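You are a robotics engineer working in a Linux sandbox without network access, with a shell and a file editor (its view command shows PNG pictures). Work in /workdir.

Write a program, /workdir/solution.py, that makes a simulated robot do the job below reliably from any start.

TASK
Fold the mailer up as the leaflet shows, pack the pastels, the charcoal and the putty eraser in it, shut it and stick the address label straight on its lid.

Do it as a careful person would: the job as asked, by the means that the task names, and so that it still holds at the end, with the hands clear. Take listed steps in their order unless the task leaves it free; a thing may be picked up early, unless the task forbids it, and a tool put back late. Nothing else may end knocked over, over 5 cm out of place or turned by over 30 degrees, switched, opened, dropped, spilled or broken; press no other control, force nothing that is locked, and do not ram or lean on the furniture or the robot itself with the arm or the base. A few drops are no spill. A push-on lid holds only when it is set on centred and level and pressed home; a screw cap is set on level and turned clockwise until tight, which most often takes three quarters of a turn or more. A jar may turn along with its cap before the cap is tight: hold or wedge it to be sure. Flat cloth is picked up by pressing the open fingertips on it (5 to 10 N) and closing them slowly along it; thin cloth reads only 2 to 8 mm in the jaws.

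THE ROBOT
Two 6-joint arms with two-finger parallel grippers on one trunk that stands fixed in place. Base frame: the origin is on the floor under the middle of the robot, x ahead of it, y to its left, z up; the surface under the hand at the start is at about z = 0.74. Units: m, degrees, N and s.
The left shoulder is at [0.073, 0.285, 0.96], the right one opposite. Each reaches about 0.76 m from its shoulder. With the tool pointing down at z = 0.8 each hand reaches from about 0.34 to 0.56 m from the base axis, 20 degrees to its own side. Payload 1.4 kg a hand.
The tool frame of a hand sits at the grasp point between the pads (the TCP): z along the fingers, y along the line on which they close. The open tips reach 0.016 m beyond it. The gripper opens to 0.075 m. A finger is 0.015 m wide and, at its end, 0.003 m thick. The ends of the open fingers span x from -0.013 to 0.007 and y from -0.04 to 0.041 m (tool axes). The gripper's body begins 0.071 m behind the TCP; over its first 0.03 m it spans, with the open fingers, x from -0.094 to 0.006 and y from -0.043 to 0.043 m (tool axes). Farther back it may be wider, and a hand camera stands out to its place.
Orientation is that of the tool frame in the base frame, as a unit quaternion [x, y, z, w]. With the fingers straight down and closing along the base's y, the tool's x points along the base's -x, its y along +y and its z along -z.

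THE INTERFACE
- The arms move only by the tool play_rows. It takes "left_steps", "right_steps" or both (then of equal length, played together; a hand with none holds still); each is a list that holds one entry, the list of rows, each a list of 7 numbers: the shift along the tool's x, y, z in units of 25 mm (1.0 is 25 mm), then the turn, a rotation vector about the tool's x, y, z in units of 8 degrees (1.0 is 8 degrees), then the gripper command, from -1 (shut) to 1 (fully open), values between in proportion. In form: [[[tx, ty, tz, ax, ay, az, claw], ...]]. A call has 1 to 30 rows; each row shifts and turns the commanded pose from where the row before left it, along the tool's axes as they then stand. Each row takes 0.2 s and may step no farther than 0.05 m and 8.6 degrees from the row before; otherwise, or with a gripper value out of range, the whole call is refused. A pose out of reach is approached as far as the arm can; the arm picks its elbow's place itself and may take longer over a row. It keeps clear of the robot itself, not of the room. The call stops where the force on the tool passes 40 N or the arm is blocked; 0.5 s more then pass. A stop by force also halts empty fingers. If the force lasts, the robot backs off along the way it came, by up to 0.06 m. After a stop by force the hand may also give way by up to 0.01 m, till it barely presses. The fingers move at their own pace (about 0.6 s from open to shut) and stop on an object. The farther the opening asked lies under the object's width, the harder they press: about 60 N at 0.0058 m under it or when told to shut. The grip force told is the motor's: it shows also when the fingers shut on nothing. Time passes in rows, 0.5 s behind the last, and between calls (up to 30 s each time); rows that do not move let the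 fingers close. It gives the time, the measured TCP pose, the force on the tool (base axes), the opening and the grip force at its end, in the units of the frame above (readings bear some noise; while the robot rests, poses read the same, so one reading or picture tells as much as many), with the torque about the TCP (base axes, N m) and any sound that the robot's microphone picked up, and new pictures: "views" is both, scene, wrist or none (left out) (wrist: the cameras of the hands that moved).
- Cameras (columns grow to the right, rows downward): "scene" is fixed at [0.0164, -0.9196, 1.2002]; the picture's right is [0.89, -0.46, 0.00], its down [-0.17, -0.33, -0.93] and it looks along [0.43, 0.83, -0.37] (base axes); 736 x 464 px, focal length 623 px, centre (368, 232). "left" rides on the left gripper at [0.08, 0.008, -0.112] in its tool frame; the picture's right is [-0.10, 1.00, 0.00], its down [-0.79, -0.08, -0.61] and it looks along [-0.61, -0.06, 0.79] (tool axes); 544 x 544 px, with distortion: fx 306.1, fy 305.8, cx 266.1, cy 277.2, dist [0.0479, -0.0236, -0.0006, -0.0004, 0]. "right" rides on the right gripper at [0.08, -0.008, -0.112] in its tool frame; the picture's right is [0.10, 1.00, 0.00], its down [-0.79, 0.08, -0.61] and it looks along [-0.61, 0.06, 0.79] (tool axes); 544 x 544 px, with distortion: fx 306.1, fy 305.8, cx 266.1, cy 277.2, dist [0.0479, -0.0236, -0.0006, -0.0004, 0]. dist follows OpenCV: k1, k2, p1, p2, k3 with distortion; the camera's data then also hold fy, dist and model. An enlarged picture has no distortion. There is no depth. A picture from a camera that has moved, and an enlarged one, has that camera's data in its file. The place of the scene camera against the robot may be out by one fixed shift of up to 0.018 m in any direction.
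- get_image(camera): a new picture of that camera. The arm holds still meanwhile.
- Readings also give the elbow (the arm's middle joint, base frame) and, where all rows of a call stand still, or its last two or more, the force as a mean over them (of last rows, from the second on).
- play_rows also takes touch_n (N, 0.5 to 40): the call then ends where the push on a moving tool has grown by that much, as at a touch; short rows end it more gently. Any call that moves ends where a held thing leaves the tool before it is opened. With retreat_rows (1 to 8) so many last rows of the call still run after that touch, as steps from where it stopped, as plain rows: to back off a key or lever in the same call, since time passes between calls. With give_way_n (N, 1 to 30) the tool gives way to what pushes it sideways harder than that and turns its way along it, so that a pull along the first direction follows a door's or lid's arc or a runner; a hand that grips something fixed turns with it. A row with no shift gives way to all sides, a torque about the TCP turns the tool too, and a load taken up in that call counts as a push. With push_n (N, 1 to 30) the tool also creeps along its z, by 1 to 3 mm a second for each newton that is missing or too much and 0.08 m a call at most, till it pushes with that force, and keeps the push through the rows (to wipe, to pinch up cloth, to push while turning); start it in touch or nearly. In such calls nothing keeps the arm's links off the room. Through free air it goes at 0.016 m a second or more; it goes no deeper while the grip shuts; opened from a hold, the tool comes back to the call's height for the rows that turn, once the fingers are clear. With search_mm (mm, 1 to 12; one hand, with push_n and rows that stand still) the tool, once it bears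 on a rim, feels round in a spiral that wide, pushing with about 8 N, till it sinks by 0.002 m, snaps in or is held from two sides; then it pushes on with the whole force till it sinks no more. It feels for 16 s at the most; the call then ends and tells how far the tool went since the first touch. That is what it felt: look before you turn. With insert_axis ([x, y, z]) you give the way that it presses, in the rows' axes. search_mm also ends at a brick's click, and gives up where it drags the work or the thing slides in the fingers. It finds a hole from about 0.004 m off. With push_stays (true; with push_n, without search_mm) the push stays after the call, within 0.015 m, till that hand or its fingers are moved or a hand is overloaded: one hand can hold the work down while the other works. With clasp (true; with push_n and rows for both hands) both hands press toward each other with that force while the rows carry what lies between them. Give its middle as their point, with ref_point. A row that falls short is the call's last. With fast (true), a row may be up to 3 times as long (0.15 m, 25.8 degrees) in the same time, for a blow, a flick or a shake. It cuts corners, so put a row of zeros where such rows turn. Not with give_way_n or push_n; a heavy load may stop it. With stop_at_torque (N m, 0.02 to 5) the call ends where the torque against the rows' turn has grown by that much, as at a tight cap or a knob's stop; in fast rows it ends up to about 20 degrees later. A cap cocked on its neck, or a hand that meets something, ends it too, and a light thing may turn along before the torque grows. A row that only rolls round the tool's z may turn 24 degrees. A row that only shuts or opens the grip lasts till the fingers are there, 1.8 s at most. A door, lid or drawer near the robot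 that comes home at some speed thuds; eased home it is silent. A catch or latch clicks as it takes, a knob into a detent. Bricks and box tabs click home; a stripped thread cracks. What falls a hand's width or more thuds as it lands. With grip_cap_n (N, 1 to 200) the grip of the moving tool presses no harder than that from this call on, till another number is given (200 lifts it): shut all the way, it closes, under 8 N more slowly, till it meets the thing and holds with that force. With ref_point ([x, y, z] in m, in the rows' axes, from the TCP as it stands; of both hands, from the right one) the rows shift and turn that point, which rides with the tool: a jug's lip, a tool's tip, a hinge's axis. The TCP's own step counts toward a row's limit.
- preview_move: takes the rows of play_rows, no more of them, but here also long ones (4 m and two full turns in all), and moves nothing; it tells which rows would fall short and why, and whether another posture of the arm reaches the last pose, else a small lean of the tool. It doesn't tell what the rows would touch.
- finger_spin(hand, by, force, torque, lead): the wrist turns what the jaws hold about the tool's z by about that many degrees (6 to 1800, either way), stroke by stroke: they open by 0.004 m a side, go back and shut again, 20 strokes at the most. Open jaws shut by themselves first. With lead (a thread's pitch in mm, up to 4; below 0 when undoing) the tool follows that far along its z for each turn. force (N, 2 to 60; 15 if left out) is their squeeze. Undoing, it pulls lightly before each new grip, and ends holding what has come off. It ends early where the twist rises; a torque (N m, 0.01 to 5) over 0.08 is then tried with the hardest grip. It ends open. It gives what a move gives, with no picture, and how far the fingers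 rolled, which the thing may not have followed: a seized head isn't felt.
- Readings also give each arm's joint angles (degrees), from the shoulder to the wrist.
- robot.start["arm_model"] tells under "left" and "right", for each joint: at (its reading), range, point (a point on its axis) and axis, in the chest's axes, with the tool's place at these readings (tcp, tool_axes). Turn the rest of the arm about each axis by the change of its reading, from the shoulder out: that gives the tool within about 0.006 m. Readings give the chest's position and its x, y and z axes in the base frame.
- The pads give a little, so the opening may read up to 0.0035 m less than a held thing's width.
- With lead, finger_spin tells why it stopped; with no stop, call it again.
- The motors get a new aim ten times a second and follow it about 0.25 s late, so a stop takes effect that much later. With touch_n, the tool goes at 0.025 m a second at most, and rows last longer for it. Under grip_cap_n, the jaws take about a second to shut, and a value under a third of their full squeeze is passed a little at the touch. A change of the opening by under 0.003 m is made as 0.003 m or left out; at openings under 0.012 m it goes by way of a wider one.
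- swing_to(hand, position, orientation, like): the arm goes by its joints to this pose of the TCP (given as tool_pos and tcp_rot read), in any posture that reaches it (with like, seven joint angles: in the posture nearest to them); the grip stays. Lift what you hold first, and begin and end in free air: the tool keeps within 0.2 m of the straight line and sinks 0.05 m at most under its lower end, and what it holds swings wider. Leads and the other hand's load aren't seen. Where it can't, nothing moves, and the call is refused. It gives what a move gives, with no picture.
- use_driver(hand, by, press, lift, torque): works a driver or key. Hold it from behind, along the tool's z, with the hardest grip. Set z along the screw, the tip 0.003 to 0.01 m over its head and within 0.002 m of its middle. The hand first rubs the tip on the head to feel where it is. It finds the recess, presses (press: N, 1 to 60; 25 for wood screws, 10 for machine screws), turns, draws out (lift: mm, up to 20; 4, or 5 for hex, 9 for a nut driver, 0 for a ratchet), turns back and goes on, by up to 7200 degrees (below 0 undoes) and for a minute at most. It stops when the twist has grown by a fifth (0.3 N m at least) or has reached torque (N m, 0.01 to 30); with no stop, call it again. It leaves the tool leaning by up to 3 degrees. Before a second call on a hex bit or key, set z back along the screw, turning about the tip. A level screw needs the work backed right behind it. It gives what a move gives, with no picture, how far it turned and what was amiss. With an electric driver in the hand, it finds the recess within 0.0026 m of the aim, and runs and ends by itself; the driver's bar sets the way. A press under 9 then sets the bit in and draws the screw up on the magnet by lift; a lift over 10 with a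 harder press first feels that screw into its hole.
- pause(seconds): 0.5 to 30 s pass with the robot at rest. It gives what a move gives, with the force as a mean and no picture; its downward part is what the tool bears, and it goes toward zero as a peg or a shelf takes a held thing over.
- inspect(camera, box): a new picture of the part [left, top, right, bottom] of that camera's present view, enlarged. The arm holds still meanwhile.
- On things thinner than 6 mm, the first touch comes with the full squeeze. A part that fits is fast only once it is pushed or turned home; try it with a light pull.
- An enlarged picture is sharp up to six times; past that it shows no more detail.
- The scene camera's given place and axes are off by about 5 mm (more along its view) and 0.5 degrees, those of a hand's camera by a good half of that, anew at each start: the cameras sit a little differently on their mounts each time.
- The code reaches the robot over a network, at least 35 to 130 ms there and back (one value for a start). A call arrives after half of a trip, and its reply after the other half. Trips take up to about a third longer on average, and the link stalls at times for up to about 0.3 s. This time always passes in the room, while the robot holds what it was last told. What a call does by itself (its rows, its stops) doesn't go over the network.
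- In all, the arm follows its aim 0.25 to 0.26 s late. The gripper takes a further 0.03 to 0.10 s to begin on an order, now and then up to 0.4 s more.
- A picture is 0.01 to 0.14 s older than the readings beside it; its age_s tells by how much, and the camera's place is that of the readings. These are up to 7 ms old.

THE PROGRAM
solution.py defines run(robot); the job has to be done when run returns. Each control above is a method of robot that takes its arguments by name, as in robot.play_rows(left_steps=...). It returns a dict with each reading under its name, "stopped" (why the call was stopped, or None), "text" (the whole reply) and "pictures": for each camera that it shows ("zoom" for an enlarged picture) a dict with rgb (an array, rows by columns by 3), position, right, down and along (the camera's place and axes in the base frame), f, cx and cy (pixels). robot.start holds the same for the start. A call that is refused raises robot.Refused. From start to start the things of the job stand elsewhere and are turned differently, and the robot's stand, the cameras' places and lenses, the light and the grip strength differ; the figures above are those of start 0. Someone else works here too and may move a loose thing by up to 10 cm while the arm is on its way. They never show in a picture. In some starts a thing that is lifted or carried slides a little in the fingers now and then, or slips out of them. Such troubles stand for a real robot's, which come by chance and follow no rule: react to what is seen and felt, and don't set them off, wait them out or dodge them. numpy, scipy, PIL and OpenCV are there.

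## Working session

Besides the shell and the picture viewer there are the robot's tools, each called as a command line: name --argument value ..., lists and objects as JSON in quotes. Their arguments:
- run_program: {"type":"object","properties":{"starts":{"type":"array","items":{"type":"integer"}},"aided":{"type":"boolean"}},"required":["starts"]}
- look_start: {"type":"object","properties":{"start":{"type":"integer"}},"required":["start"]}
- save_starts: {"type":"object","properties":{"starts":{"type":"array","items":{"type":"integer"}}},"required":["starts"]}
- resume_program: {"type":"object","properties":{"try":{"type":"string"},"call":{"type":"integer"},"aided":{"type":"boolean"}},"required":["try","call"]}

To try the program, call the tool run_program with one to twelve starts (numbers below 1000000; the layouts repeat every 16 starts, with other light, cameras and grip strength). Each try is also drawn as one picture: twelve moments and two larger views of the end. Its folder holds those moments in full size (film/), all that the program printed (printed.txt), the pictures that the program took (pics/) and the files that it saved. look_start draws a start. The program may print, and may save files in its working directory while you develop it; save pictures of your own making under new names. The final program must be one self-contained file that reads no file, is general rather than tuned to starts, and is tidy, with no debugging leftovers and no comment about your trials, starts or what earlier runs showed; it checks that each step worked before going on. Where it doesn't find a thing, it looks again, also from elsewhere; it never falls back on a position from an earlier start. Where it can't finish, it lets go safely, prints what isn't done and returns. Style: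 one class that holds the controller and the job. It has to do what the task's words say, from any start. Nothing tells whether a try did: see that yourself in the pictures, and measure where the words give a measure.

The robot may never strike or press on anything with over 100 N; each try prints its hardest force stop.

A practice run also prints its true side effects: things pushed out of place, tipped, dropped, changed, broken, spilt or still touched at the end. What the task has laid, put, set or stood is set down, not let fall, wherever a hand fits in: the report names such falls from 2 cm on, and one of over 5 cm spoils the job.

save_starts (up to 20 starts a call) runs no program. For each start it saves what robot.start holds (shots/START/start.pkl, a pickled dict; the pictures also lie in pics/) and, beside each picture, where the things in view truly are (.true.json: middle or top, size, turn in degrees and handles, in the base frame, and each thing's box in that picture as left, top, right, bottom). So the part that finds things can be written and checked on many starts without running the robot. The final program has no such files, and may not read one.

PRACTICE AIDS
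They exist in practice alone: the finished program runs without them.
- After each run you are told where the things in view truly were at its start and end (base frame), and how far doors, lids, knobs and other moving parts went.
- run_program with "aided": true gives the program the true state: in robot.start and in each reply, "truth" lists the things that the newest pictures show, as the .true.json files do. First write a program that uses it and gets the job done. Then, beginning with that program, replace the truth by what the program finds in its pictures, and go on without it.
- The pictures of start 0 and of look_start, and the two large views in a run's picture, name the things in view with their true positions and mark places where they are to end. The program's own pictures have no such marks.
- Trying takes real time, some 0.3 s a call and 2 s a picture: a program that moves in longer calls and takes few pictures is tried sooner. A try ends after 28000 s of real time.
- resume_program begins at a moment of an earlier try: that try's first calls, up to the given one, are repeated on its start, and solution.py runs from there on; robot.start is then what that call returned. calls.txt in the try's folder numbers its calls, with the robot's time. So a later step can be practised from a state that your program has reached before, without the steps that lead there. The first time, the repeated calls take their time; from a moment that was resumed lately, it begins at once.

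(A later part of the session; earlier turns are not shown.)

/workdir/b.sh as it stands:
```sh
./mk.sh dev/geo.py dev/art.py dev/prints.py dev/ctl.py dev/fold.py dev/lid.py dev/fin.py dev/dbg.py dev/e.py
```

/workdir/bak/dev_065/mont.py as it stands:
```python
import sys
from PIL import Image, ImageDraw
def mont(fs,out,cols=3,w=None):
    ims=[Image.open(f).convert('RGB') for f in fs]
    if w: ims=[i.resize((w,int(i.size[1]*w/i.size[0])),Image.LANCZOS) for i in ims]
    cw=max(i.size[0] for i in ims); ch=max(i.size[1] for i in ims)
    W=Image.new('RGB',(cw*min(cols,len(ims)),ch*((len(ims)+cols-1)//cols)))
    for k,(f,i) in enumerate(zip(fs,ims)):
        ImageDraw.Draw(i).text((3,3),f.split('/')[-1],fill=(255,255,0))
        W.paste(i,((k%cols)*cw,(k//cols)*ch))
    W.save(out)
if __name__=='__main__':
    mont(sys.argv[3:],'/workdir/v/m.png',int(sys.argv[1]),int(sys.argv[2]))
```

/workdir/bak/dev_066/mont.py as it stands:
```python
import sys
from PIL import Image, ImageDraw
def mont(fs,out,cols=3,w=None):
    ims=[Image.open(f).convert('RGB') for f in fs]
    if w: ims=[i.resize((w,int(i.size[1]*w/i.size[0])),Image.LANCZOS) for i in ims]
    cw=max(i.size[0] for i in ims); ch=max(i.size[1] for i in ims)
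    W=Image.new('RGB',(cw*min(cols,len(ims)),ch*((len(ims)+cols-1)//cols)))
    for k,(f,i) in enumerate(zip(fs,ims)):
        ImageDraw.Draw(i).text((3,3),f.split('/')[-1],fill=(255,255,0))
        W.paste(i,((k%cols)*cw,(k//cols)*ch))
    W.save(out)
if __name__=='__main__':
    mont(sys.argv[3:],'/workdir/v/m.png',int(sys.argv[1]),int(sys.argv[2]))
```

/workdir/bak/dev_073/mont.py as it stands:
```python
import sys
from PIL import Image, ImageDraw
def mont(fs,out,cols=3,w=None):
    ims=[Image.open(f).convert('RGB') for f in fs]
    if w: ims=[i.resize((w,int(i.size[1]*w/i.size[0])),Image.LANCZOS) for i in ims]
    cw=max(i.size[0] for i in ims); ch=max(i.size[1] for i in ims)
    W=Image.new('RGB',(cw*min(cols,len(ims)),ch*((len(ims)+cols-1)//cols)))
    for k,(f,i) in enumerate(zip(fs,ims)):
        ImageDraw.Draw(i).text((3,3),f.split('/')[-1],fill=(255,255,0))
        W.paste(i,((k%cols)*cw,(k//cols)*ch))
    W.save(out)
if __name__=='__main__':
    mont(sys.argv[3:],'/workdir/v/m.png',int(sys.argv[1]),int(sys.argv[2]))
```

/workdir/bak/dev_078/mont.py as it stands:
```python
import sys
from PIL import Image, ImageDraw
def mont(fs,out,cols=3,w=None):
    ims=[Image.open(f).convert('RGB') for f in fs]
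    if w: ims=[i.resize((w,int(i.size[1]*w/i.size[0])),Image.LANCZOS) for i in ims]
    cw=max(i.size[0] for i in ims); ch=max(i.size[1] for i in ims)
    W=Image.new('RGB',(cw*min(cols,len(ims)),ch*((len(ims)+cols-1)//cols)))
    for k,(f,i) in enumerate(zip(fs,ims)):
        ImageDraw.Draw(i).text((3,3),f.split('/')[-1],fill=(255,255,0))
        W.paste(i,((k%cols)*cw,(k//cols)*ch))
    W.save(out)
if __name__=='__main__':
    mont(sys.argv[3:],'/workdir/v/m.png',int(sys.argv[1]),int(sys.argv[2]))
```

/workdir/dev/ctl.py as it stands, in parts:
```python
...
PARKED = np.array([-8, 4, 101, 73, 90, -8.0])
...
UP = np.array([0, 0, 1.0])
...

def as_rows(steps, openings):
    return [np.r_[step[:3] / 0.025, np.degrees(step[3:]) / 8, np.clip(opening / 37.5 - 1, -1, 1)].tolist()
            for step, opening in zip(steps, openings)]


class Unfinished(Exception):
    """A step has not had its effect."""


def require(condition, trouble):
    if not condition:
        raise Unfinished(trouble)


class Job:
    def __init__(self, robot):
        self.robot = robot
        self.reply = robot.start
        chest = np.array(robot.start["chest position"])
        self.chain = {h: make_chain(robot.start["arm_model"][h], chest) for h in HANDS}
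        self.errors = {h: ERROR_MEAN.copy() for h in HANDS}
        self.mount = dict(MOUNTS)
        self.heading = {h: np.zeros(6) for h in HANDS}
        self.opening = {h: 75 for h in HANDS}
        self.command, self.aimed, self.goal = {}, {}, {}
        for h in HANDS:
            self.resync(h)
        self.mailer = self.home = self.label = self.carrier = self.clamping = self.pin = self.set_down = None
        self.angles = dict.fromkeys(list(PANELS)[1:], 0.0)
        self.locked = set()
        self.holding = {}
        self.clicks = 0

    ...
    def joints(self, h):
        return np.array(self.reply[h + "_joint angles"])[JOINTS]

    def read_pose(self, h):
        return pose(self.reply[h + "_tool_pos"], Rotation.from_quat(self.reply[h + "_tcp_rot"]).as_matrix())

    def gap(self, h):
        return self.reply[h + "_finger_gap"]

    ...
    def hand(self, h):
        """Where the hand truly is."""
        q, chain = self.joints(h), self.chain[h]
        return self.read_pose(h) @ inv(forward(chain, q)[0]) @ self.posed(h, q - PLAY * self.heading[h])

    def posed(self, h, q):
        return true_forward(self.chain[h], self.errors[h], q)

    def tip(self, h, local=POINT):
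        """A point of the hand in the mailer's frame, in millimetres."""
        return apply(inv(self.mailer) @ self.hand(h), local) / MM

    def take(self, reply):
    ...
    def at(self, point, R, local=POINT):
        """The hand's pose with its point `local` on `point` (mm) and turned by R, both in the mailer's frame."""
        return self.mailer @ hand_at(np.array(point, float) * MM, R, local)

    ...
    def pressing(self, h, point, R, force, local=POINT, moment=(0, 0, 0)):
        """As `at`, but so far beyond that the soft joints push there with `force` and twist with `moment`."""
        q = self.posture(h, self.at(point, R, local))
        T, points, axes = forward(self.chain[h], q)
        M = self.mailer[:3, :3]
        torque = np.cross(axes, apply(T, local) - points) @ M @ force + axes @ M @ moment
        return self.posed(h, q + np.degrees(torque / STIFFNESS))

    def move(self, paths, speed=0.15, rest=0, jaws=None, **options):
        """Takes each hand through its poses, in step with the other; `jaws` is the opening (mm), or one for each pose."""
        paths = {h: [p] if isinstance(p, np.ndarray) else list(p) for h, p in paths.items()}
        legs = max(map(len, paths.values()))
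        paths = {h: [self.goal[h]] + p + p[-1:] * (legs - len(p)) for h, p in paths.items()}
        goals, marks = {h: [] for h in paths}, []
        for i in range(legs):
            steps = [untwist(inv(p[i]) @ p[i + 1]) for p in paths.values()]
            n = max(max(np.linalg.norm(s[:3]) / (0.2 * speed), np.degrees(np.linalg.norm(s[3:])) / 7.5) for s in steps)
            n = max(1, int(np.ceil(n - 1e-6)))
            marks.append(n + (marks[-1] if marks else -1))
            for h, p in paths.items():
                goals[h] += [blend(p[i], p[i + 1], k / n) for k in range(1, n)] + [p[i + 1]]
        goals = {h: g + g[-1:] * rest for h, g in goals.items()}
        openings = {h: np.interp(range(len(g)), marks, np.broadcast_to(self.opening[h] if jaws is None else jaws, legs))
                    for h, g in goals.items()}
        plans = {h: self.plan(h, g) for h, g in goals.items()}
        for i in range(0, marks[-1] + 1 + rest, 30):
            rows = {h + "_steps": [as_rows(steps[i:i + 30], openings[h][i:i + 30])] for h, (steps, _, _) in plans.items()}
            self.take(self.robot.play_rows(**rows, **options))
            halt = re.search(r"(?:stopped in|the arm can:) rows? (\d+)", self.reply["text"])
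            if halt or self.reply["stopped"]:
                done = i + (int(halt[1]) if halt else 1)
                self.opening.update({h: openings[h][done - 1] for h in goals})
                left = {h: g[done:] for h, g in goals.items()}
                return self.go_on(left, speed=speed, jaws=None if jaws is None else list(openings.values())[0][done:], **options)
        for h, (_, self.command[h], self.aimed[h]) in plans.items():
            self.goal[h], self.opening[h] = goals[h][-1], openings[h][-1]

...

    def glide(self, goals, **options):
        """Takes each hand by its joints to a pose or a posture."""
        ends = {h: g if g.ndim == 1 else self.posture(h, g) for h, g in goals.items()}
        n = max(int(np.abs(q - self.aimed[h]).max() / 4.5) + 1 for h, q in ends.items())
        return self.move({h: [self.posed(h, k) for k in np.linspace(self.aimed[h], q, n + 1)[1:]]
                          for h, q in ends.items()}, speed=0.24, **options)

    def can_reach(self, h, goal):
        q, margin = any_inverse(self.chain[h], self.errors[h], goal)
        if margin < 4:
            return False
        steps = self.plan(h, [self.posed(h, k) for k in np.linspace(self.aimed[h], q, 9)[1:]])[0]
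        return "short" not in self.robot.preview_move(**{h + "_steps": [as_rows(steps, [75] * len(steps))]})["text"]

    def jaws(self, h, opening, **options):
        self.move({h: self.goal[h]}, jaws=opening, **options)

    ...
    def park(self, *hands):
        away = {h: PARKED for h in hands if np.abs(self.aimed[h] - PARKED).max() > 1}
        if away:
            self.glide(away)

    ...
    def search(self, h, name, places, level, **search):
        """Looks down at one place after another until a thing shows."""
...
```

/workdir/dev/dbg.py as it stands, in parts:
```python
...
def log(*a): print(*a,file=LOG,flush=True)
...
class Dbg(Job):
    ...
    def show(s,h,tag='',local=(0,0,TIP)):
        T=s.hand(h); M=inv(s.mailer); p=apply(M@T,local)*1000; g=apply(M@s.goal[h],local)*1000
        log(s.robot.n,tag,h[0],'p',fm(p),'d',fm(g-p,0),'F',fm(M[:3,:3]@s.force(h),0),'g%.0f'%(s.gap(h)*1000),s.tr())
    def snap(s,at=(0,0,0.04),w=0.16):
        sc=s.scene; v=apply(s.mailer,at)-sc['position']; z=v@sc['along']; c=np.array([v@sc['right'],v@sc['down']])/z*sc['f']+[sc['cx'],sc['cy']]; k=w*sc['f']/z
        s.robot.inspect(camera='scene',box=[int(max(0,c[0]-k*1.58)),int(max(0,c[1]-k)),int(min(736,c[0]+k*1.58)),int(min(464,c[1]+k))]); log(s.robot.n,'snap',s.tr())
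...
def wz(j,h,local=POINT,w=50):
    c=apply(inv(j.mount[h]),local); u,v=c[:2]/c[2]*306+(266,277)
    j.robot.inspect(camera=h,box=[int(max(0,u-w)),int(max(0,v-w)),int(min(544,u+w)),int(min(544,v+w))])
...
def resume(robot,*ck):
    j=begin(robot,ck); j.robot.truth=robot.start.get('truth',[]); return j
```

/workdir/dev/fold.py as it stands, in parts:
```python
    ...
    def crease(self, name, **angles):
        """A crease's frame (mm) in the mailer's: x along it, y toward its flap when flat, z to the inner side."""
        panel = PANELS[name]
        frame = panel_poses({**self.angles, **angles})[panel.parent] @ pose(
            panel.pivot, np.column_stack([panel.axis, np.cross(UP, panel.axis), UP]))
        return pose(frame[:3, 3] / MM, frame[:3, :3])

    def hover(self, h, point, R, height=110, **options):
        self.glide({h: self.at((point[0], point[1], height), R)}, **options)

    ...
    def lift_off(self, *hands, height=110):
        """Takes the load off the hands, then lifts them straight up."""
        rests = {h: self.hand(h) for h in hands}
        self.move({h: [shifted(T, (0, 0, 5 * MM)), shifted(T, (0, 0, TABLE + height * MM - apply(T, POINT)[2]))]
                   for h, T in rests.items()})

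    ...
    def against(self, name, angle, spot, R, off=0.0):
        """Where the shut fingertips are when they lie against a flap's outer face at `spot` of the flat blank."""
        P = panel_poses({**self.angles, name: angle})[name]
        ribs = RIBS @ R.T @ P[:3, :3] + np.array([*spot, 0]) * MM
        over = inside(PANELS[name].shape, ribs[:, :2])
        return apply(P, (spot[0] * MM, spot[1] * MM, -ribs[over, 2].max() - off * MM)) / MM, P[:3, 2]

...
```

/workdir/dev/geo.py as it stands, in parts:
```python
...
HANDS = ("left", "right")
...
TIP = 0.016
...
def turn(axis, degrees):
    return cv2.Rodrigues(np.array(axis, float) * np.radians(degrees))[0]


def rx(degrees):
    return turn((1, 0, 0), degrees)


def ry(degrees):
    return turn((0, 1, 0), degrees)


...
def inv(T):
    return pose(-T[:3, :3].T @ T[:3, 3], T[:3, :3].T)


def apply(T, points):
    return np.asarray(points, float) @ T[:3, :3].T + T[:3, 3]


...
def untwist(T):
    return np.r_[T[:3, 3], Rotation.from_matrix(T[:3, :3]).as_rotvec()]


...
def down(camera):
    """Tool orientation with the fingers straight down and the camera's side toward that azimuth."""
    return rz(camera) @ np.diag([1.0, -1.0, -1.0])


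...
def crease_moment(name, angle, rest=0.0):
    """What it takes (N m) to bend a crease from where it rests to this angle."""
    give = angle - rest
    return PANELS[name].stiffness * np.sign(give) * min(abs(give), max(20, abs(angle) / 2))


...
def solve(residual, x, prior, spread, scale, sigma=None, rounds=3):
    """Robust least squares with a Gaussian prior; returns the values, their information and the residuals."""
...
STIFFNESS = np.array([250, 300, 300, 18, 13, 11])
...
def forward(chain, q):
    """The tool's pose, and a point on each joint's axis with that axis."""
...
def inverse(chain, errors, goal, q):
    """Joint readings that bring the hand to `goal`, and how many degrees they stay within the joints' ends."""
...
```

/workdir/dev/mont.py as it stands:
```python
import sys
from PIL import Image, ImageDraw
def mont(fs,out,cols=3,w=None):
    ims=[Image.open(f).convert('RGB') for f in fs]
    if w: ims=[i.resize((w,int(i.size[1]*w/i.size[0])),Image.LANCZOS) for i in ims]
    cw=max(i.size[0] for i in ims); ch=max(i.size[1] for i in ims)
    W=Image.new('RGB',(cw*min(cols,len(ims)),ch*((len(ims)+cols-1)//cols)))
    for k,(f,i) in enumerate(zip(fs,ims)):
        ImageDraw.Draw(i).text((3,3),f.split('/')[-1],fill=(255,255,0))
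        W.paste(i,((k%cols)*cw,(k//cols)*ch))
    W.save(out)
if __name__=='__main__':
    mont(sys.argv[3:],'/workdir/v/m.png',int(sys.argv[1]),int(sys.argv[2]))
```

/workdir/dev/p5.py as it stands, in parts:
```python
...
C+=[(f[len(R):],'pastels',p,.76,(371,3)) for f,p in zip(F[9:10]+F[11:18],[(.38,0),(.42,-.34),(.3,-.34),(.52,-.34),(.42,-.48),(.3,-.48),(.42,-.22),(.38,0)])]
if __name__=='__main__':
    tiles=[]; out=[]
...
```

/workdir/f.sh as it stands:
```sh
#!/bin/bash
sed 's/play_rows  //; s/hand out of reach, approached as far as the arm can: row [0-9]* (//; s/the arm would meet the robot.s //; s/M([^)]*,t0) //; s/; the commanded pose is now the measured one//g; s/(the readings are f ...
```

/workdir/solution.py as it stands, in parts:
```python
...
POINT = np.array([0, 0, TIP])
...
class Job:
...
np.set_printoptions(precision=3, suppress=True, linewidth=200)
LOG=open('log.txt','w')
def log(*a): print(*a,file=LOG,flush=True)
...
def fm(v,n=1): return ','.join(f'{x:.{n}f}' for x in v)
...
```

```bash
cd /workdir && cat > dev/prys.py <<'E'
import re,sys,glob
for d in sys.argv[1:]:
    L=open(d+'/log.txt').read().split('\n'); step=0; out=[]
    for l in L:
        if l.startswith('====='): step=int(l.split()[1])
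        m=re.match(r'(\d+) (down|pinned|pried) (\w) p (\S+) d (\S+) F (\S+) g(\d+)',l)
        if m and step<8:
            if m[2]=='down': out.append(f"{step}{m[3]} c{m[1]} o {m[4]} F{m[6].split(',')[2]}")
            elif m[2]=='pinned': out[-1]+=f" | i {m[4]} F{m[6].split(',')[2]} g{m[7]}"
            else: out[-1]+=f" | F{m[6].split(',')[2]} g{m[7]} {'OK' if int(m[7])>58 else 'slip'}"
    print(d); print('\n'.join('  '+o for o in out[:10]))
E
python3 dev/prys.py runs/079_start{1,3,7,13,14}
```

```text
runs/079_start1
  2l c52 o -42.9,-142.0,-5.0 F26 | i -43.3,-70.1,-4.9 F26 g67 | F21 g54 slip
  2l c62 o -42.6,-138.8,-5.3 F25 | i -41.7,-66.2,-4.2 F21 g70 | F18 g54 slip
  2l c73 o -41.5,-139.7,-4.5 F23 | i -41.0,-67.1,-4.6 F21 g69 | F19 g54 slip
  2l c83 o -42.6,-138.6,-4.6 F23 | i -42.1,-67.7,-3.5 F22 g68 | F15 g53 slip
  2l c93 o -41.6,-139.0,-4.9 F27 | i -41.8,-66.3,-4.7 F27 g70
runs/079_start3
  2l c61 o -47.0,-141.2,-5.1 F28 | i -46.8,-68.7,-4.5 F26 g66 | F22 g54 slip
  2l c73 o -44.8,-138.4,-4.9 F28 | i -44.5,-65.2,-3.9 F25 g70 | F27 g66 OK
  5l c144 o -107.7,130.1,-4.3 F24 | i -106.9,59.0,-1.9 F25 g68 | F24 g64 OK
  6l c204 o -248.4,-15.6,-5.3 F28 | i -175.5,-15.0,-3.5 F27 g72 | F27 g64 OK
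  7r c265 o 252.4,-13.7,-7.6 F26 | i 179.7,-14.2,-7.0 F27 g70 | F28 g64 OK
runs/079_start7
  2r c58 o 44.4,-138.9,-5.2 F25 | i 43.9,-68.7,-4.3 F24 g66 | F23 g53 slip
  2r c68 o 45.6,-136.7,-5.7 F23 | i 44.5,-64.3,-4.7 F24 g71 | F26 g67 OK
  5r c139 o 110.5,127.9,-6.3 F25 | i 109.8,56.9,-3.3 F25 g70 | F22 g64 OK
  6r c198 o 251.2,-14.3,-4.9 F27 | i 177.1,-14.1,-3.3 F26 g73 | F25 g64 OK
  7l c259 o -249.1,-11.8,-5.6 F25 | i -177.0,-13.2,-4.8 F25 g71 | F26 g65 OK
runs/079_start13
  2l c84 o -47.5,-137.4,-7.7 F26 | i -47.5,-64.2,-5.4 F24 g69 | F27 g67 OK
  5l c154 o -107.8,130.0,-4.2 F27 | i -107.7,57.0,-2.1 F28 g69 | F19 g64 OK
  6l c211 o -249.6,-14.8,-6.3 F34 | i -176.5,-14.5,-5.3 F34 g71 | F28 g65 OK
  7r c277 o 251.7,-17.2,-8.2 F28 | i 178.9,-17.3,-7.3 F29 g70 | F29 g64 OK
runs/079_start14
  2l c63 o -46.7,-141.3,-5.4 F25 | i -46.6,-68.7,-3.7 F24 g67 | F23 g54 slip
  2l c73 o -45.6,-138.3,-5.8 F35 | i -45.9,-64.5,-5.3 F31 g70 | F27 g67 OK
  5l c144 o -109.2,130.2,-5.1 F24 | i -108.8,58.7,-2.2 F24 g69 | F24 g64 OK
  6l c206 o -250.5,-12.1,-4.9 F28 | i -176.4,-12.0,-3.8 F29 g72 | F27 g64 OK
  7r c267 o 252.0,-15.8,-5.3 F25 | i 179.1,-15.3,-4.6 F24 g70 | F26 g64 OK
```

```bash
cd /workdir && sed -n 62p runs/079_start1/calls.txt; sed -n 109p runs/079_start10/calls.txt; sed -n 458p runs/079_start14/calls.txt; cat > dev/e.py <<'E'
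def exp(robot):
    t=robot.start['t']
    if t<200:
        j=resume(robot,'079_start1','c62'); h='left'; s=-1
        name,along,edge,upright='front',-s*-40*-1,70.3,ry(s*25)@down(90-90*s)
        C=j.crease(name); axis,out=C[:3,0],C[:3,1]; side=np.sign(upright[:,1]@out); corner=-0.007*np.sign(upright[2,0]); R=turn(axis,-2.4)@upright
        def zz():
            o=np.array([corner,side*j.gap(h)/2,TIP]); j.show(h,'outer',o); j.show(h,'inner',o*(1,-1,1)); wz(j,h,o,35); wz(j,h,o*(1,-1,1),35)
        zz()
        j.jaws(h,54,grip_cap_n=9,rest=6); zz()
        inner=np.array([corner,-side*j.gap(h)/2,TIP]); pin=j.tip(h,inner)*(1,1,0)+3*UP
        for angles in ((0,),(2,4),(8,),(13,)):
            j.move({h:[j.pressing(h,pin,turn(axis,a)@R,-28*UP,inner,crease_moment(name,a)*axis) for a in angles]},speed=0.06,rest=1); zz()
    elif t<300:
        j=resume(robot,'079_start10','c109'); h='right'; s=1; name='fearR'; spot=(135,-85)
        turned=lambda angle: rx(np.interp(angle,(-30,10,120),(3,10,0)))@ry(s*35)@down(-90+35*s)
        rest=j.angles[name]; log(j.angles)
        try:
            for a in (0,20,35,45,55,65,75,85):
                point,normal=j.against(name,a,spot,turned(a))
                j.move({h:j.pressing(h,point,turned(a),normal*crease_moment(name,min(a-rest,50))/0.04)},speed=0.08); j.show(h,'a%d'%a); log(j.joints(h))
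                if a in(45,65): j.snap((0.1,-0.05,0.08),0.15)
        except Unfinished as e: log(j.reply['text']); j.show(h,'stop'); j.snap((0.1,-0.05,0.08),0.15)
        r=j.robot.preview_move(right_steps=[[[0,0,-1,0,0,0,-1]]]); log(r)
    else:
        j=resume(robot,'079_start14','c458')
E
./b.sh
```

```text
62 128.2 s play_rows
109 247.4 s play_rows
458 1142.4 s play_rows
built
```

resume_program --try "079_start1" --call 62 --aided true

```text
start 1: the program ran to its end; ended at 141 s after 17 calls; force stops 0; side effects: kit mailer front is still touched; picture: runs/080_start1/film.png
truly, at the start (base frame, m): mailer middle [0.401, 0.117, 0.741], turned -88.0 degrees; pastels middle [0.435, -0.28, 0.757], turned -111.0 degrees; mailer inside top [0.405, 0.117, 0.743], turned -88.0 degrees; charcoal middle [0.366, -0.25, 0.756], turned -117.0 degrees; putty eraser middle [0.304, -0.233, 0.756], turned -106.0 degrees; label middle [0.348, 0.48, 0.815], turned -90.0 degrees; mailer right inner wall middle [0.409, -0.094, 0.741], turned to 0.0 degrees (shut 90.0, open 0.0); mailer right front ear middle [0.313, -0.007, 0.741], turned to -0.0 degrees (shut 90.0, open 0.0); mailer right wall top middle [0.408, -0.055, 0.741], turned to 0.0 degrees (shut 90.0, open 0.0); mailer front wall middle [0.307, 0.114, 0.741], turned to 0.0 degrees (shut 90.0, open 0.0); mailer right outer wall middle [0.406, -0.017, 0.741], turned to -0.0 degrees (shut 90.0, open 0.0); mailer left front ear middle [0.304, 0.235, 0.741], turned to -0.0 degrees (shut 90.0, open 0.0); picking board middle [0.376, -0.254, 0.744], turned -114.0 degrees; mailer left outer wall middle [0.396, 0.251, 0.741], turned to -0.0 degrees (shut 90.0, open 0.0); mailer left wall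 top middle [0.395, 0.29, 0.741], turned to 0.0 degrees (shut 90.0, open 0.0); mailer right back ear middle [0.499, -0.001, 0.741], turned to 0.0 degrees (shut 90.0, open 0.0)
truly, at the end (base frame, m): mailer middle [0.371, 0.133, 0.742], turned -90.0 degrees; pastels middle [0.435, -0.28, 0.757], turned -111.0 degrees; mailer inside top [0.375, 0.133, 0.743], turned -90.0 degrees; charcoal middle [0.366, -0.25, 0.756], turned -117.0 degrees; putty eraser middle [0.304, -0.233, 0.756], turned -106.0 degrees; label middle [0.348, 0.48, 0.815], turned -90.0 degrees; mailer front wall middle [0.277, 0.133, 0.741], turned to 0.0 degrees (shut 90.0, open 0.0); mailer left front ear middle [0.278, 0.254, 0.742], turned to 0.0 degrees (shut 90.0, open 0.0); mailer left outer wall middle [0.371, 0.267, 0.742], turned to 0.0 degrees (shut 90.0, open 0.0); mailer right front ear middle [0.279, 0.011, 0.742], turned to 0.0 degrees (shut 90.0, open 0.0); mailer left wall top middle [0.371, 0.306, 0.742], turned to 0.1 degrees (shut 90.0, open 0.0); mailer left inner wall middle [0.371, 0.344, 0.742], turned to -0.0 degrees (shut 90.0, open 0.0); mailer back wall middle [0.466, 0.133, 0.742], turned to -0.0 degrees (shut 90.0, open 0.0); mailer right outer wall middle [0.372, -0.001, 0.742], turned to 0.0 degrees (shut 90.0, open 0.0); mailer left back ear middle [0.464, 0.255, 0.742], turned to 0.0 degrees (shut 90.0, open 0.0); mailer right wall top middle [0.372, -0.04, 0.742], turned to 0.1 degrees (shut 90.0, open 0.0)
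truly, parts that move: mailer right inner wall turns from 90 (shut) to 0 (open) degrees: 0 at the start, 0 to 0 on the way, 0 at the end; mailer right front ear turns from 90 (shut) to 0 (open) degrees: -0 at the start, -0 to -0 on the way, 0 at the end; mailer right wall top turns from 90 (shut) to 0 (open) degrees: 0 at the start, 0 to 0.1 on the way, 0.1 at the end; mailer front wall turns from 90 (shut) to 0 (open) degrees: 0 at the start, 0 to 6.2 on the way, 0 at the end; mailer right outer wall turns from 90 (shut) to 0 (open) degrees: -0 at the start, -0 to -0 on the way, 0 at the end; mailer left front ear turns from 90 (shut) to 0 (open) degrees: -0 at the start, -0 to -0 on the way, 0 at the end; mailer left outer wall turns from 90 (shut) to 0 (open) degrees: -0 at the start, -0 to -0 on the way, 0 at the end; mailer left wall top turns from 90 (shut) to 0 (open) degrees: 0 at the start, 0 to 0.1 on the way, 0.1 at the end
```

resume_program --try "079_start10" --call 109 --aided true

```text
start 10: the program ran to its end; ended at 255 s after 11 calls; force stops 0; side effects: kit mailer front is still touched; kit mailer right front ear is still touched; picture: runs/081_start10/film.png
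truly, at the start (base frame, m): mailer middle [0.3, 0.011, 0.741], turned -95.0 degrees; pastels middle [0.39, -0.435, 0.757], turned -91.0 degrees; mailer inside top [0.304, 0.011, 0.743], turned -95.0 degrees; charcoal middle [0.315, -0.43, 0.756], turned -97.0 degrees; putty eraser middle [0.251, -0.436, 0.756], turned -86.0 degrees; label middle [0.298, 0.33, 0.815], turned -90.0 degrees; mailer front wall middle [0.206, 0.019, 0.741], turned to 0.0 degrees (shut 90.0, open 0.0); mailer back wall middle [0.394, 0.003, 0.741], turned to -0.0 degrees (shut 90.0, open 0.0); mailer left outer wall middle [0.311, 0.145, 0.741], turned to -0.0 degrees (shut 90.0, open 0.0); mailer left front ear middle [0.217, 0.14, 0.741], turned to -0.0 degrees (shut 90.0, open 0.0); mailer right inner wall middle [0.283, -0.199, 0.741], turned to 0.0 degrees (shut 90.0, open 0.0); mailer right front ear middle [0.197, -0.102, 0.741], turned to -0.0 degrees (shut 90.0, open 0.0); mailer right outer wall middle [0.289, -0.123, 0.741], turned to -0.0 degrees (shut 90.0, open 0.0); mailer left wall top middle [0.314, 0.183, 0.741], turned to 0.0 degrees (shut 90.0, open 0.0); mailer left back ear middle [0.403, 0.124, 0.741], turned to 0.0 degrees (shut 90.0, open 0.0); mailer right wall top middle [0.286, -0.161, 0.741], turned to 0.0 degrees (shut 90.0, open 0.0)
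truly, at the end (base frame, m): mailer middle [0.39, -0.017, 0.741], turned -89.0 degrees; pastels middle [0.39, -0.435, 0.757], turned -91.0 degrees; mailer inside top [0.394, -0.017, 0.743], turned -89.0 degrees; charcoal middle [0.315, -0.43, 0.756], turned -97.0 degrees; putty eraser middle [0.251, -0.436, 0.756], turned -86.0 degrees; label middle [0.298, 0.33, 0.815], turned -90.0 degrees; mailer right front ear middle [0.353, -0.131, 0.774], turned to 46.1 degrees (shut 90.0, open 0.0); mailer right outer wall middle [0.392, -0.151, 0.741], turned to -0.0 degrees (shut 90.0, open 0.0); mailer front wall middle [0.333, -0.018, 0.777], turned to 93.3 degrees (shut 90.0, open 0.0); mailer right wall top middle [0.392, -0.19, 0.741], turned to 0.3 degrees (shut 90.0, open 0.0); mailer left front ear middle [0.319, 0.1, 0.776], turned to -28.3 degrees (shut 90.0, open 0.0); mailer right inner wall middle [0.393, -0.228, 0.742], turned to 0.0 degrees (shut 90.0, open 0.0); mailer left outer wall middle [0.388, 0.117, 0.742], turned to 0.0 degrees (shut 90.0, open 0.0); mailer right back ear middle [0.485, -0.137, 0.742], turned to 0.0 degrees (shut 90.0, open 0.0); mailer left wall top middle [0.387, 0.156, 0.742], turned to 0.1 degrees (shut 90.0, open 0.0); mailer back wall middle [0.484, -0.016, 0.742], turned to -0.0 degrees (shut 90.0, open 0.0)
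truly, parts that move: mailer front wall turns from 90 (shut) to 0 (open) degrees: 0 at the start, 0 to 153.2 on the way, 93.3 at the end; mailer back wall turns from 90 (shut) to 0 (open) degrees: -0 at the start, -0 to -0 on the way, -0 at the end; mailer left outer wall turns from 90 (shut) to 0 (open) degrees: -0 at the start, -0 to -0 on the way, 0 at the end; mailer left front ear turns from 90 (shut) to 0 (open) degrees: -0 at the start, -52.1 to -0 on the way, -28.3 at the end; mailer right inner wall turns from 90 (shut) to 0 (open) degrees: 0 at the start, 0 to 0 on the way, 0 at the end; mailer right front ear turns from 90 (shut) to 0 (open) degrees: -0 at the start, -52.1 to 46.1 on the way, 46.1 at the end; mailer right outer wall turns from 90 (shut) to 0 (open) degrees: -0 at the start, -0 to -0 on the way, -0 at the end; mailer left wall top turns from 90 (shut) to 0 (open) degrees: 0 at the start, 0 to 0.1 on the way, 0.1 at the end
```

```bash
cd /workdir; cat runs/080*/log.txt | ./f.sh 130; grep -v "^{'front" runs/081*/log.txt | cut -c1-700; ls runs/080*/pics/*.png runs/081*/pics/*.png | tr '\n' ' '; python3 dev/mont.py 4 330 $(ls runs/080*/pics/*zoom*.png | head -8)
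```

```text
62 outer l p -42.6,-138.9,-5.3 d -15,-34,-0 F -2,-1,25 g74 
62 inner l p -42.9,-64.7,-5.0 d -19,-35,-10 F -2,-1,25 g74 
65 outer l p -41.7,-135.9,-5.0 d -16,-35,-1 F -0,1,21 g70 
65 inner l p -42.0,-66.3,-4.3 d -20,-36,-11 F -0,1,21 g70 
68 outer l p -41.9,-135.8,-3.4 d -22,-38,-1 F 1,3,13 g58 
68 inner l p -42.5,-77.7,-1.9 d -24,-39,-10 F 1,3,13 g58 
71 outer l p -42.8,-132.7,1.5 d -19,-32,-1 F 3,2,12 g54 
71 inner l p -43.7,-79.3,-1.1 d -21,-33,-7 F 3,2,12 g54 
74 outer l p -42.8,-129.9,5.1 d -18,-27,-0 F 4,1,12 g53 
74 inner l p -43.5,-77.0,-0.3 d -20,-28,-6 F 4,1,12 g53 
77 outer l p -43.5,-128.9,9.9 d -15,-18,-1 F 3,0,14 g53 
77 inner l p -44.3,-76.7,0.1 d -17,-19,-4 F 3,0,14 g53 
110 a0 r p 134.7,-70.1,29.4 d 1,5,-0 F -1,-3,2 g0 fearR=4
[ 13.8  18.2 138.5   5.8  57.9 -24.6]
111 a20 r p 136.3,-51.0,28.3 d -1,4,1 F -0,-4,3 g0 fearR=24
[ 12.8  20.5 135.5   5.5  57.8 -25.6]
112 a35 r p 133.1,-37.3,28.6 d -2,2,0 F -0,-4,2 g0 fearR=38
[ 12.7  23.2 131.    8.1  57.6 -25.7]
113 a45 r p 130.5,-35.0,28.2 d -4,6,0 F 4,-6,5 g0 fearR=43
[ 13.   25.3 127.6  11.9  57.  -25.7]
114 snap 
115 a55 r p 129.1,-35.7,28.5 d -9,12,0 F 9,-8,11 g0 fearR=44
[ 13.2  26.6 125.1  15.2  56.9 -25.3]
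116 a65 r p 127.8,-36.7,28.5 d -14,16,-0 F 16,-8,17 g0 fearR=45
[ 13.6  27.9 122.7  18.4  57.4 -24.6]
117 snap 
118 a75 r p 127.0,-37.2,28.7 d -20,19,-0 F 20,-8,21 g0 
[ 14.1  28.9 120.6  21.2  58.1 -24.3]
119 a85 r p 126.3,-38.0,28.9 d -27,21,-1 F 25,-6,27 g0 M(0.39,-0.017,0.741,-89.0,t0) fearR=46
[ 14.8  30.1 118.1  24.5  59.4 -23.4]
{'stopped': None, 'text': 'every row is in reach', 'every row is in reach': '', 'truth': [{'name': 'mailer', 'centre': [0.39, -0.017, 0.741], 'size': [0.196, 0.118, 0.003], 'yaw': -89.0, 'tilt': 0, 'foot_top_z': [0.74, 0.743]}, {'name': 'pastels', 'centre': [0.39, -0.435, 0.757], 'size': [0.1, 0.052, 0.018], 'yaw': -91.0, 'tilt': 0, 'foot_top_z': [0.748, 0.766]}, {'name': 'mailer inside', 'top': [0.394, -0.017, 0.743], 'size': [0.152, 0.091], 'yaw': -89.0}, {'name': 'charcoal', 'centre': [0.315, -0.43, 0.756], 'size': [0.125, 0.032, 0.016], 'yaw': -97.0, 'tilt': 0, 'foot_top_z': [0.748, 0.764]}, {'name': 'putty eraser', 'centre': [0.251, -0.436, 0.756], 'size': [0.046, 0.034, 0.016], 'yaw': 
runs/080_start1/pics/081_zoom.png runs/080_start1/pics/082_zoom.png runs/080_start1/pics/085_zoom.png runs/080_start1/pics/086_zoom.png runs/080_start1/pics/088_zoom.png runs/080_start1/pics/089_zoom.png runs/080_start1/pics/091_zoom.png runs/080_start1/pics/092_zoom.png runs/080_start1/pics/094_zoom.png runs/080_start1/pics/095_zoom.png runs/080_start1/pics/097_zoom.png runs/080_start1/pics/098_zoom.png runs/081_start10/pics/143_zoom.png runs/081_start10/pics/146_zoom.png 
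```

View /workdir/v/m.png

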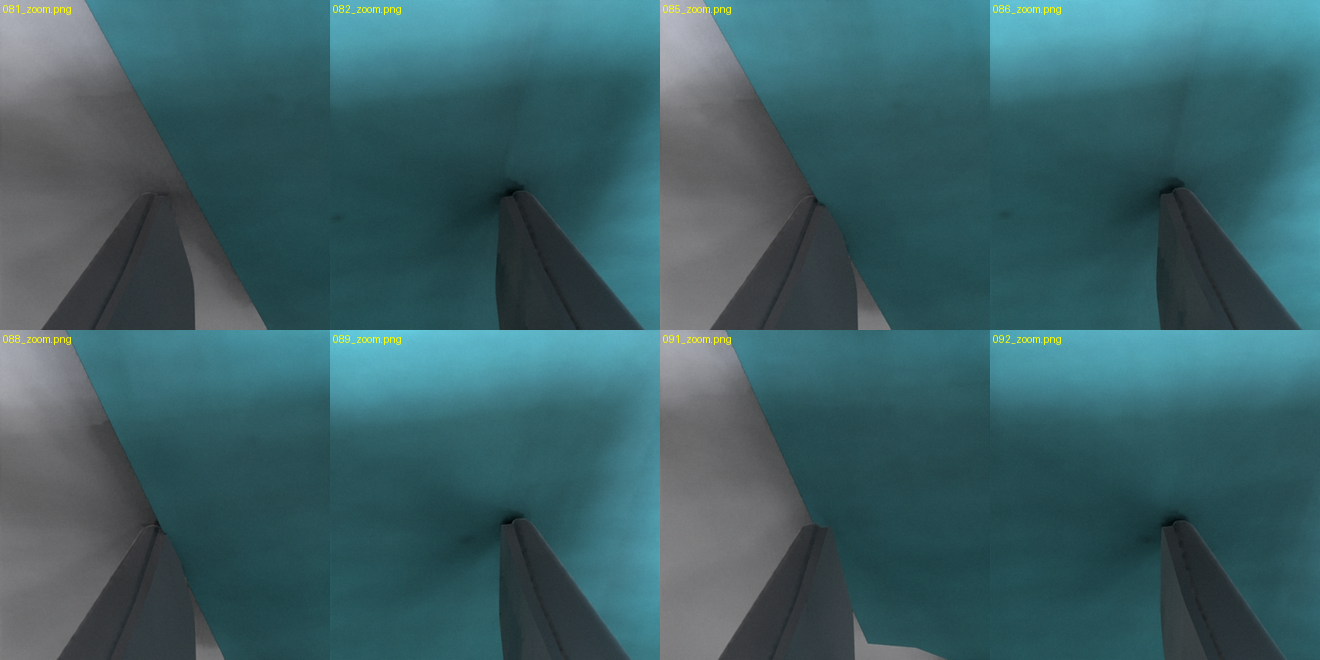

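```bash
cd /workdir
cat > dev/w1.py <<'E'
exec(open('/workdir/solution.py').read().replace("LOG=open('log.txt','w')","LOG=None"))
import re,sys
def load(d,c):
    n,dd=pickle.load(open(f'{d}/ck_c{c}.pkl','rb')); j=Job.__new__(Job); j.__dict__.update(dd); return j
def wrench(j,h):
    q=j.joints(h); T,P,A=forward(j.chain[h],q); J=np.c_[np.cross(A,apply(T,POINT)-P),A]
    w=np.linalg.solve(J,STIFFNESS*np.radians(j.aimed[h]-q)); M=j.mailer[:3,:3].T
    return -M@w[:3],M@w[3:]
if __name__=='__main__':
  for d in sys.argv[2:]:
    for l in open(d+'/log.txt'):
        m=re.match(r'(\d+) (%s) (\w) p (\S+) d (\S+) F (\S+) g(\d+)'%sys.argv[1],l)
        if m and int(m[1])<300:
            h=dict(l='left',r='right')[m[3]]; F,M=wrench(load(d,m[1]),h); print(m[1],m[2],m[3],m[4],'read',m[6],'model',fm(F,0),fm(M),'g',m[7])
E
python3 dev/w1.py 'down|pinned|pried' runs/079_start3 runs/079_start7; grep -n "^STIFFNESS\|^PLAY\|^ERROR_" dev/geo.py; grep -n "def true_forward" -A14 dev/geo.py
```

```text
61 down l -47.0,-141.2,-5.1 read -2,-2,28 model -13,-15,26 -4.8,2.9,-0.8 g 73
62 pinned l -46.8,-68.7,-4.5 read -2,-2,26 model -6,-5,22 -2.5,1.3,-0.3 g 66
64 pried l -49.3,-63.5,-3.7 read 1,0,22 model -3,-9,23 -2.8,0.3,-1.2 g 54
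73 down l -44.8,-138.4,-4.9 read -2,-3,28 model -6,-14,23 -4.5,1.8,-0.8 g 74
74 pinned l -44.5,-65.2,-3.9 read 0,0,25 model -8,-14,24 -4.7,2.2,-0.9 g 70
76 pried l -45.4,-61.2,-0.9 read 2,1,27 model -2,-17,28 -5.2,0.1,-1.9 g 66
144 down l -107.7,130.1,-4.3 read -0,-4,24 model -7,-23,23 -4.8,1.7,0.9 g 73
145 pinned l -106.9,59.0,-1.9 read 1,1,25 model -9,-28,23 -6.3,2.3,1.1 g 68
147 pried l -107.3,55.3,-3.4 read 0,0,24 model -8,-7,15 -2.8,1.3,1.4 g 64
204 down l -248.4,-15.6,-5.3 read 3,-0,28 model 3,-11,22 -2.7,0.4,-0.3 g 73
205 pinned l -175.5,-15.0,-3.5 read 3,-2,27 model 3,-12,24 -3.0,0.4,-0.3 g 72
207 pried l -172.5,-13.6,-2.0 read -5,2,27 model -19,-12,23 -3.5,4.0,3.7 g 64
265 down r 252.4,-13.7,-7.6 read 3,-3,26 model 4,1,15 -0.0,-1.9,-0.2 g 74
266 pinned r 179.7,-14.2,-7.0 read 1,-1,27 model 8,-9,17 -2.6,-3.3,-0.3 g 70
268 pried r 175.3,-11.3,-3.1 read 3,1,28 model 22,-13,24 -2.8,-5.7,-3.4 g 64
58 down r 44.4,-138.9,-5.2 read -1,0,25 model 15,-12,26 -4.1,-3.5,0.8 g 74
59 pinned r 43.9,-68.7,-4.3 read 0,-1,24 model 7,1,20 -1.1,-1.5,-0.1 g 66
61 pried r 46.1,-62.2,-4.5 read -2,-0,23 model -4,3,20 0.2,0.7,-0.6 g 53
68 down r 45.6,-136.7,-5.7 read 1,-1,23 model 9,-11,21 -3.7,-2.5,0.7 g 74
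69 pinned r 44.5,-64.3,-4.7 read 2,-2,24 model -0,-3,19 -1.7,-0.2,0.1 g 71
71 pried r 47.2,-60.1,-2.7 read -2,-0,26 model 8,-29,26 -7.8,-1.4,4.3 g 67
139 down r 110.5,127.9,-6.3 read -2,-3,25 model 9,-17,20 -3.3,-2.0,-0.5 g 73
140 pinned r 109.8,56.9,-3.3 read -2,1,25 model 9,-17,20 -3.3,-2.0,-0.5 g 70
142 pried r 109.0,53.8,-5.1 read 0,1,22 model 12,-10,15 -3.4,-2.5,-2.2 g 64
198 down r 251.2,-14.3,-4.9 read -3,-2,27 model 2,-7,23 -1.6,-1.4,0.2 g 74
199 pinned r 177.1,-14.1,-3.3 read -3,-1,26 model 2,-7,23 -1.6,-1.4,0.2 g 73
201 pried r 171.9,-13.1,-2.4 read 5,1,25 model 20,-11,26 -3.1,-5.2,-3.6 g 64
259 down l -249.1,-11.8,-5.6 read -0,-3,25 model 2,8,16 1.9,0.5,-0.1 g 74
260 pinned l -177.0,-13.2,-4.8 read -1,-1,25 model -1,-1,17 -0.2,1.2,0.0 g 71
262 pried l -172.0,-9.9,-2.5 read -2,1,26 model 15,16,20 3.2,-3.4,-3.8 g 65
389:ERROR_MEAN = np.r_[np.zeros(6), 0, 0.3, 0.38, np.zeros(9)]
390:ERROR_SPREAD = np.r_[0.8, 0.8, 1.5, 2.5, 2.5, 2.5, 0.04, 0.08, 0.2, [4 * MM] * 3, [0.005] * 3, [0.7 * MM] * 3]
391:PLAY = np.array([0.11, 0.05, 0, 0, 0.05, 0.05])
392:STIFFNESS = np.array([250, 300, 300, 18, 13, 11])
414:def true_forward(chain, errors, q):
415-    T, P, A = forward(chain, q)
416-    masses = np.array([0.9, 0.46, 0.4, 0.7, 1.3])
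417-    places = np.array([(P[2] + P[3]) / 2, (P[3] + P[4]) / 2, P[5], apply(T, (-0.04, 0, -0.1)), (P[1] + P[2]) / 2])
418-    bent = q + errors[:6]
419-    for j, part in ((1, slice(0, 5)), (2, slice(0, 4)), (3, slice(1, 4))):
420-        arm = masses[part] @ (places[part] - P[j])
421-        bent[j] -= errors[5 + j] * 9.81 * (A[j, 0] * arm[1] - A[j, 1] * arm[0])
422-    foot = pose(chain.points[0])
423-    return foot @ twist(errors[9:15]) @ inv(foot) @ forward(chain, bent)[0] @ pose(errors[15:18])
424-
425-
426-def any_inverse(chain, errors, goal):
427-    """As `inverse`, from postures that point the arm at the goal."""
428-    reach = goal[:3, 3] - 0.2 * goal[:3, 2] - chain.points[0]
```

```bash
cd /workdir && python3 - <<'E'
import re
def sub(f,a,b,n=1):
    s=open('dev/'+f).read(); assert s.count(a)==n,(f,a,s.count(a)); open('dev/'+f,'w').write(s.replace(a,b))
open('dev/ed.py','w').write('''def sub(f,a,b,n=1):
    s=open('/workdir/dev/'+f).read(); assert s.count(a)==n,(f,a,s.count(a)); open('/workdir/dev/'+f,'w').write(s.replace(a,b))
def redef(f,name,new):
    import re
    s=open('/workdir/dev/'+f).read(); m=re.search(r'^( *)def '+name+r'\\(.*?(?=^\\n+(?:\\1(?:def |# --)|\\S)|\\Z)',s,re.S|re.M); assert m,name
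    open('/workdir/dev/'+f,'w').write(s[:m.start()]+new.strip('\\n')+'\\n'+s[m.end():])
''')
exec(open('dev/ed.py').read())
sub('ctl.py','def move(self, paths, speed=0.15, rest=0, jaws=None, **options):','def move(self, paths, speed=0.15, rest=0, jaws=None, halts=3, **options):')
s=open('dev/ctl.py').read()
a=s.index('        plans = {h: self.plan(h, g) for h, g in goals.items()}'); b=s.index('    def glide(')
s=s[:a]+'''        postures = {h: self.plan(h, g) for h, g in goals.items()}
        count = marks[-1] + 1 + rest
        for i in range(0, count, 30):
            rows = {h + "_steps": [self.rows(h, q[i:i + 30], openings[h][i:i + 30])] for h, q in postures.items()}
            self.take(self.robot.play_rows(**rows, **options))
            halt = re.search(r"(?:stopped in|the arm can:) rows? (\\d+)", self.reply["text"])
            done = i + int(halt[1]) if halt else min(i + 30, count)
            for h in goals:
                self.aim_at(h, postures[h][done - 1])
                self.opening[h] = openings[h][done - 1]
            if halt or self.reply["stopped"]:
                self.after_halt(goals)
                require(halts, "an arm is halted time and again")
                if done < count:
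                    self.move({h: g[done:] for h, g in goals.items()}, speed, halts=halts - 1,
                              jaws=None if jaws is None else openings[h][done:], **options)
                return

    def after_halt(self, moving):
        """Readies the hands to take up a move that has ended early, unless an arm has met something."""
        stopped, idle = self.reply["stopped"], {h: self.goal[h] for h in HANDS if h not in moving}
        self.adrift.update(HANDS if stopped else moving)
        if stopped:
            self.resync()
            require("left the tool" in stopped, stopped)
            if idle:
                self.move(idle, speed=0.05, halts=1)
        else:
            short = re.search(r"short by ([\\d.]+) m and ([\\d.]+) deg", self.reply["text"])
            require(short and float(short[1]) < 0.012 and float(short[2]) < 6, "an arm fell short of its aim")

    def plan(self, h, goals):
        postures = [self.aimed[h]]
        for goal in goals:
            q, margin = inverse(self.chain[h], self.errors[h], goal, postures[-1])
            require(margin > 0.3, f"the {h} hand can't reach {np.round(goal[:3, 3], 3)}")
            postures.append(q)
        return postures[1:]

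    def rows(self, h, postures, openings):
        poses = [self.command[h]] + [forward(self.chain[h], q)[0] for q in postures]
        steps = [untwist(inv(a) @ b) for a, b in zip(poses, poses[1:])]
        return [np.r_[step[:3] / 0.025, np.degrees(step[3:]) / 8, np.clip(opening / 37.5 - 1, -1, 1)].tolist()
                for step, opening in zip(steps, openings)]

'''+s[b:]
a=s.index('def as_rows'); b=s.index('class Unfinished')
s=s[:a]+s[b:]
open('dev/ctl.py','w').write(s)
redef('ctl.py','resync','''
    def aim_at(self, h, q):
        self.command[h], self.aimed[h], self.goal[h] = forward(self.chain[h], q)[0], q, self.posed(h, q)

    def resync(self):
        for h in HANDS:
            self.command[h], self.aimed[h], self.goal[h] = self.read_pose(h), self.joints(h), self.hand(h)
''')
sub('ctl.py','''        for h in HANDS:
            self.resync(h)
        self.mailer =''','''        self.resync()
        self.adrift = set()
        self.mailer =''')
sub('ctl.py','''        steps = self.plan(h, [self.posed(h, k) for k in np.linspace(self.aimed[h], q, 9)[1:]])[0]
        return "short" not in self.robot.preview_move(**{h + "_steps": [as_rows(steps, [75] * len(steps))]})["text"]''','''        rows = self.rows(h, np.linspace(self.aimed[h], q, 9)[1:], [75] * 8)
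        return "short" not in self.robot.preview_move(**{h + "_steps": [rows]})["text"]''')
E
cat > dev/e.py <<'E'
def exp(robot):
    j=resume(robot,'079_start0','c110'); j.adrift=set(); h='right'; s=1
    def off(h):
        e=[]
        for k in (1,-1):
            j.glide({h:PARKED+k*np.array([3,3,3,6,6,6])}); j.glide({h:PARKED},rest=4); e.append(untwist(inv(j.command[h])@j.read_pose(h)))
        log(h,'off',fm(np.mean(e,0)*1000),'half',fm((e[0]-e[1])*500))
    try:
        name,along,edge,upright='front',-32,70.3,ry(30)@down(0)
        C=j.crease(name); out=C[:3,1]
        j.hover(h,apply(C,(along,edge+10,0)),upright,jaws=0,rest=2); j.show(h,'hover'); log(j.joints(h))
        for z in (60,30,19,10,4):
            j.move({h:j.at((32,-138,z),upright)},speed=0.08); j.show(h,'z%d'%z)
        log(j.joints(h)); j.snap((0.05,-0.1,0.08),0.2)
        j.move({h:j.at((32,-138,-40),upright)},speed=0.05)
    except Unfinished as e: j.show(h,'stop'); j.snap((0.05,-0.1,0.08),0.2)
    j.lift_off('left','right',height=150); j.park(*HANDS)
    for h in HANDS:
        off(h)
        T=forward(j.chain[h],PARKED)[0]; t=j.reply['t']
        j.take(j.robot.swing_to(hand=h,position=T[:3,3].tolist(),orientation=Rotation.from_matrix(T[:3,:3]).as_quat().tolist(),like=j.reply[h+'_joint angles'])); log('dt',j.reply['t']-t)
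        off(h)
E
./b.sh
```

```text
built
```

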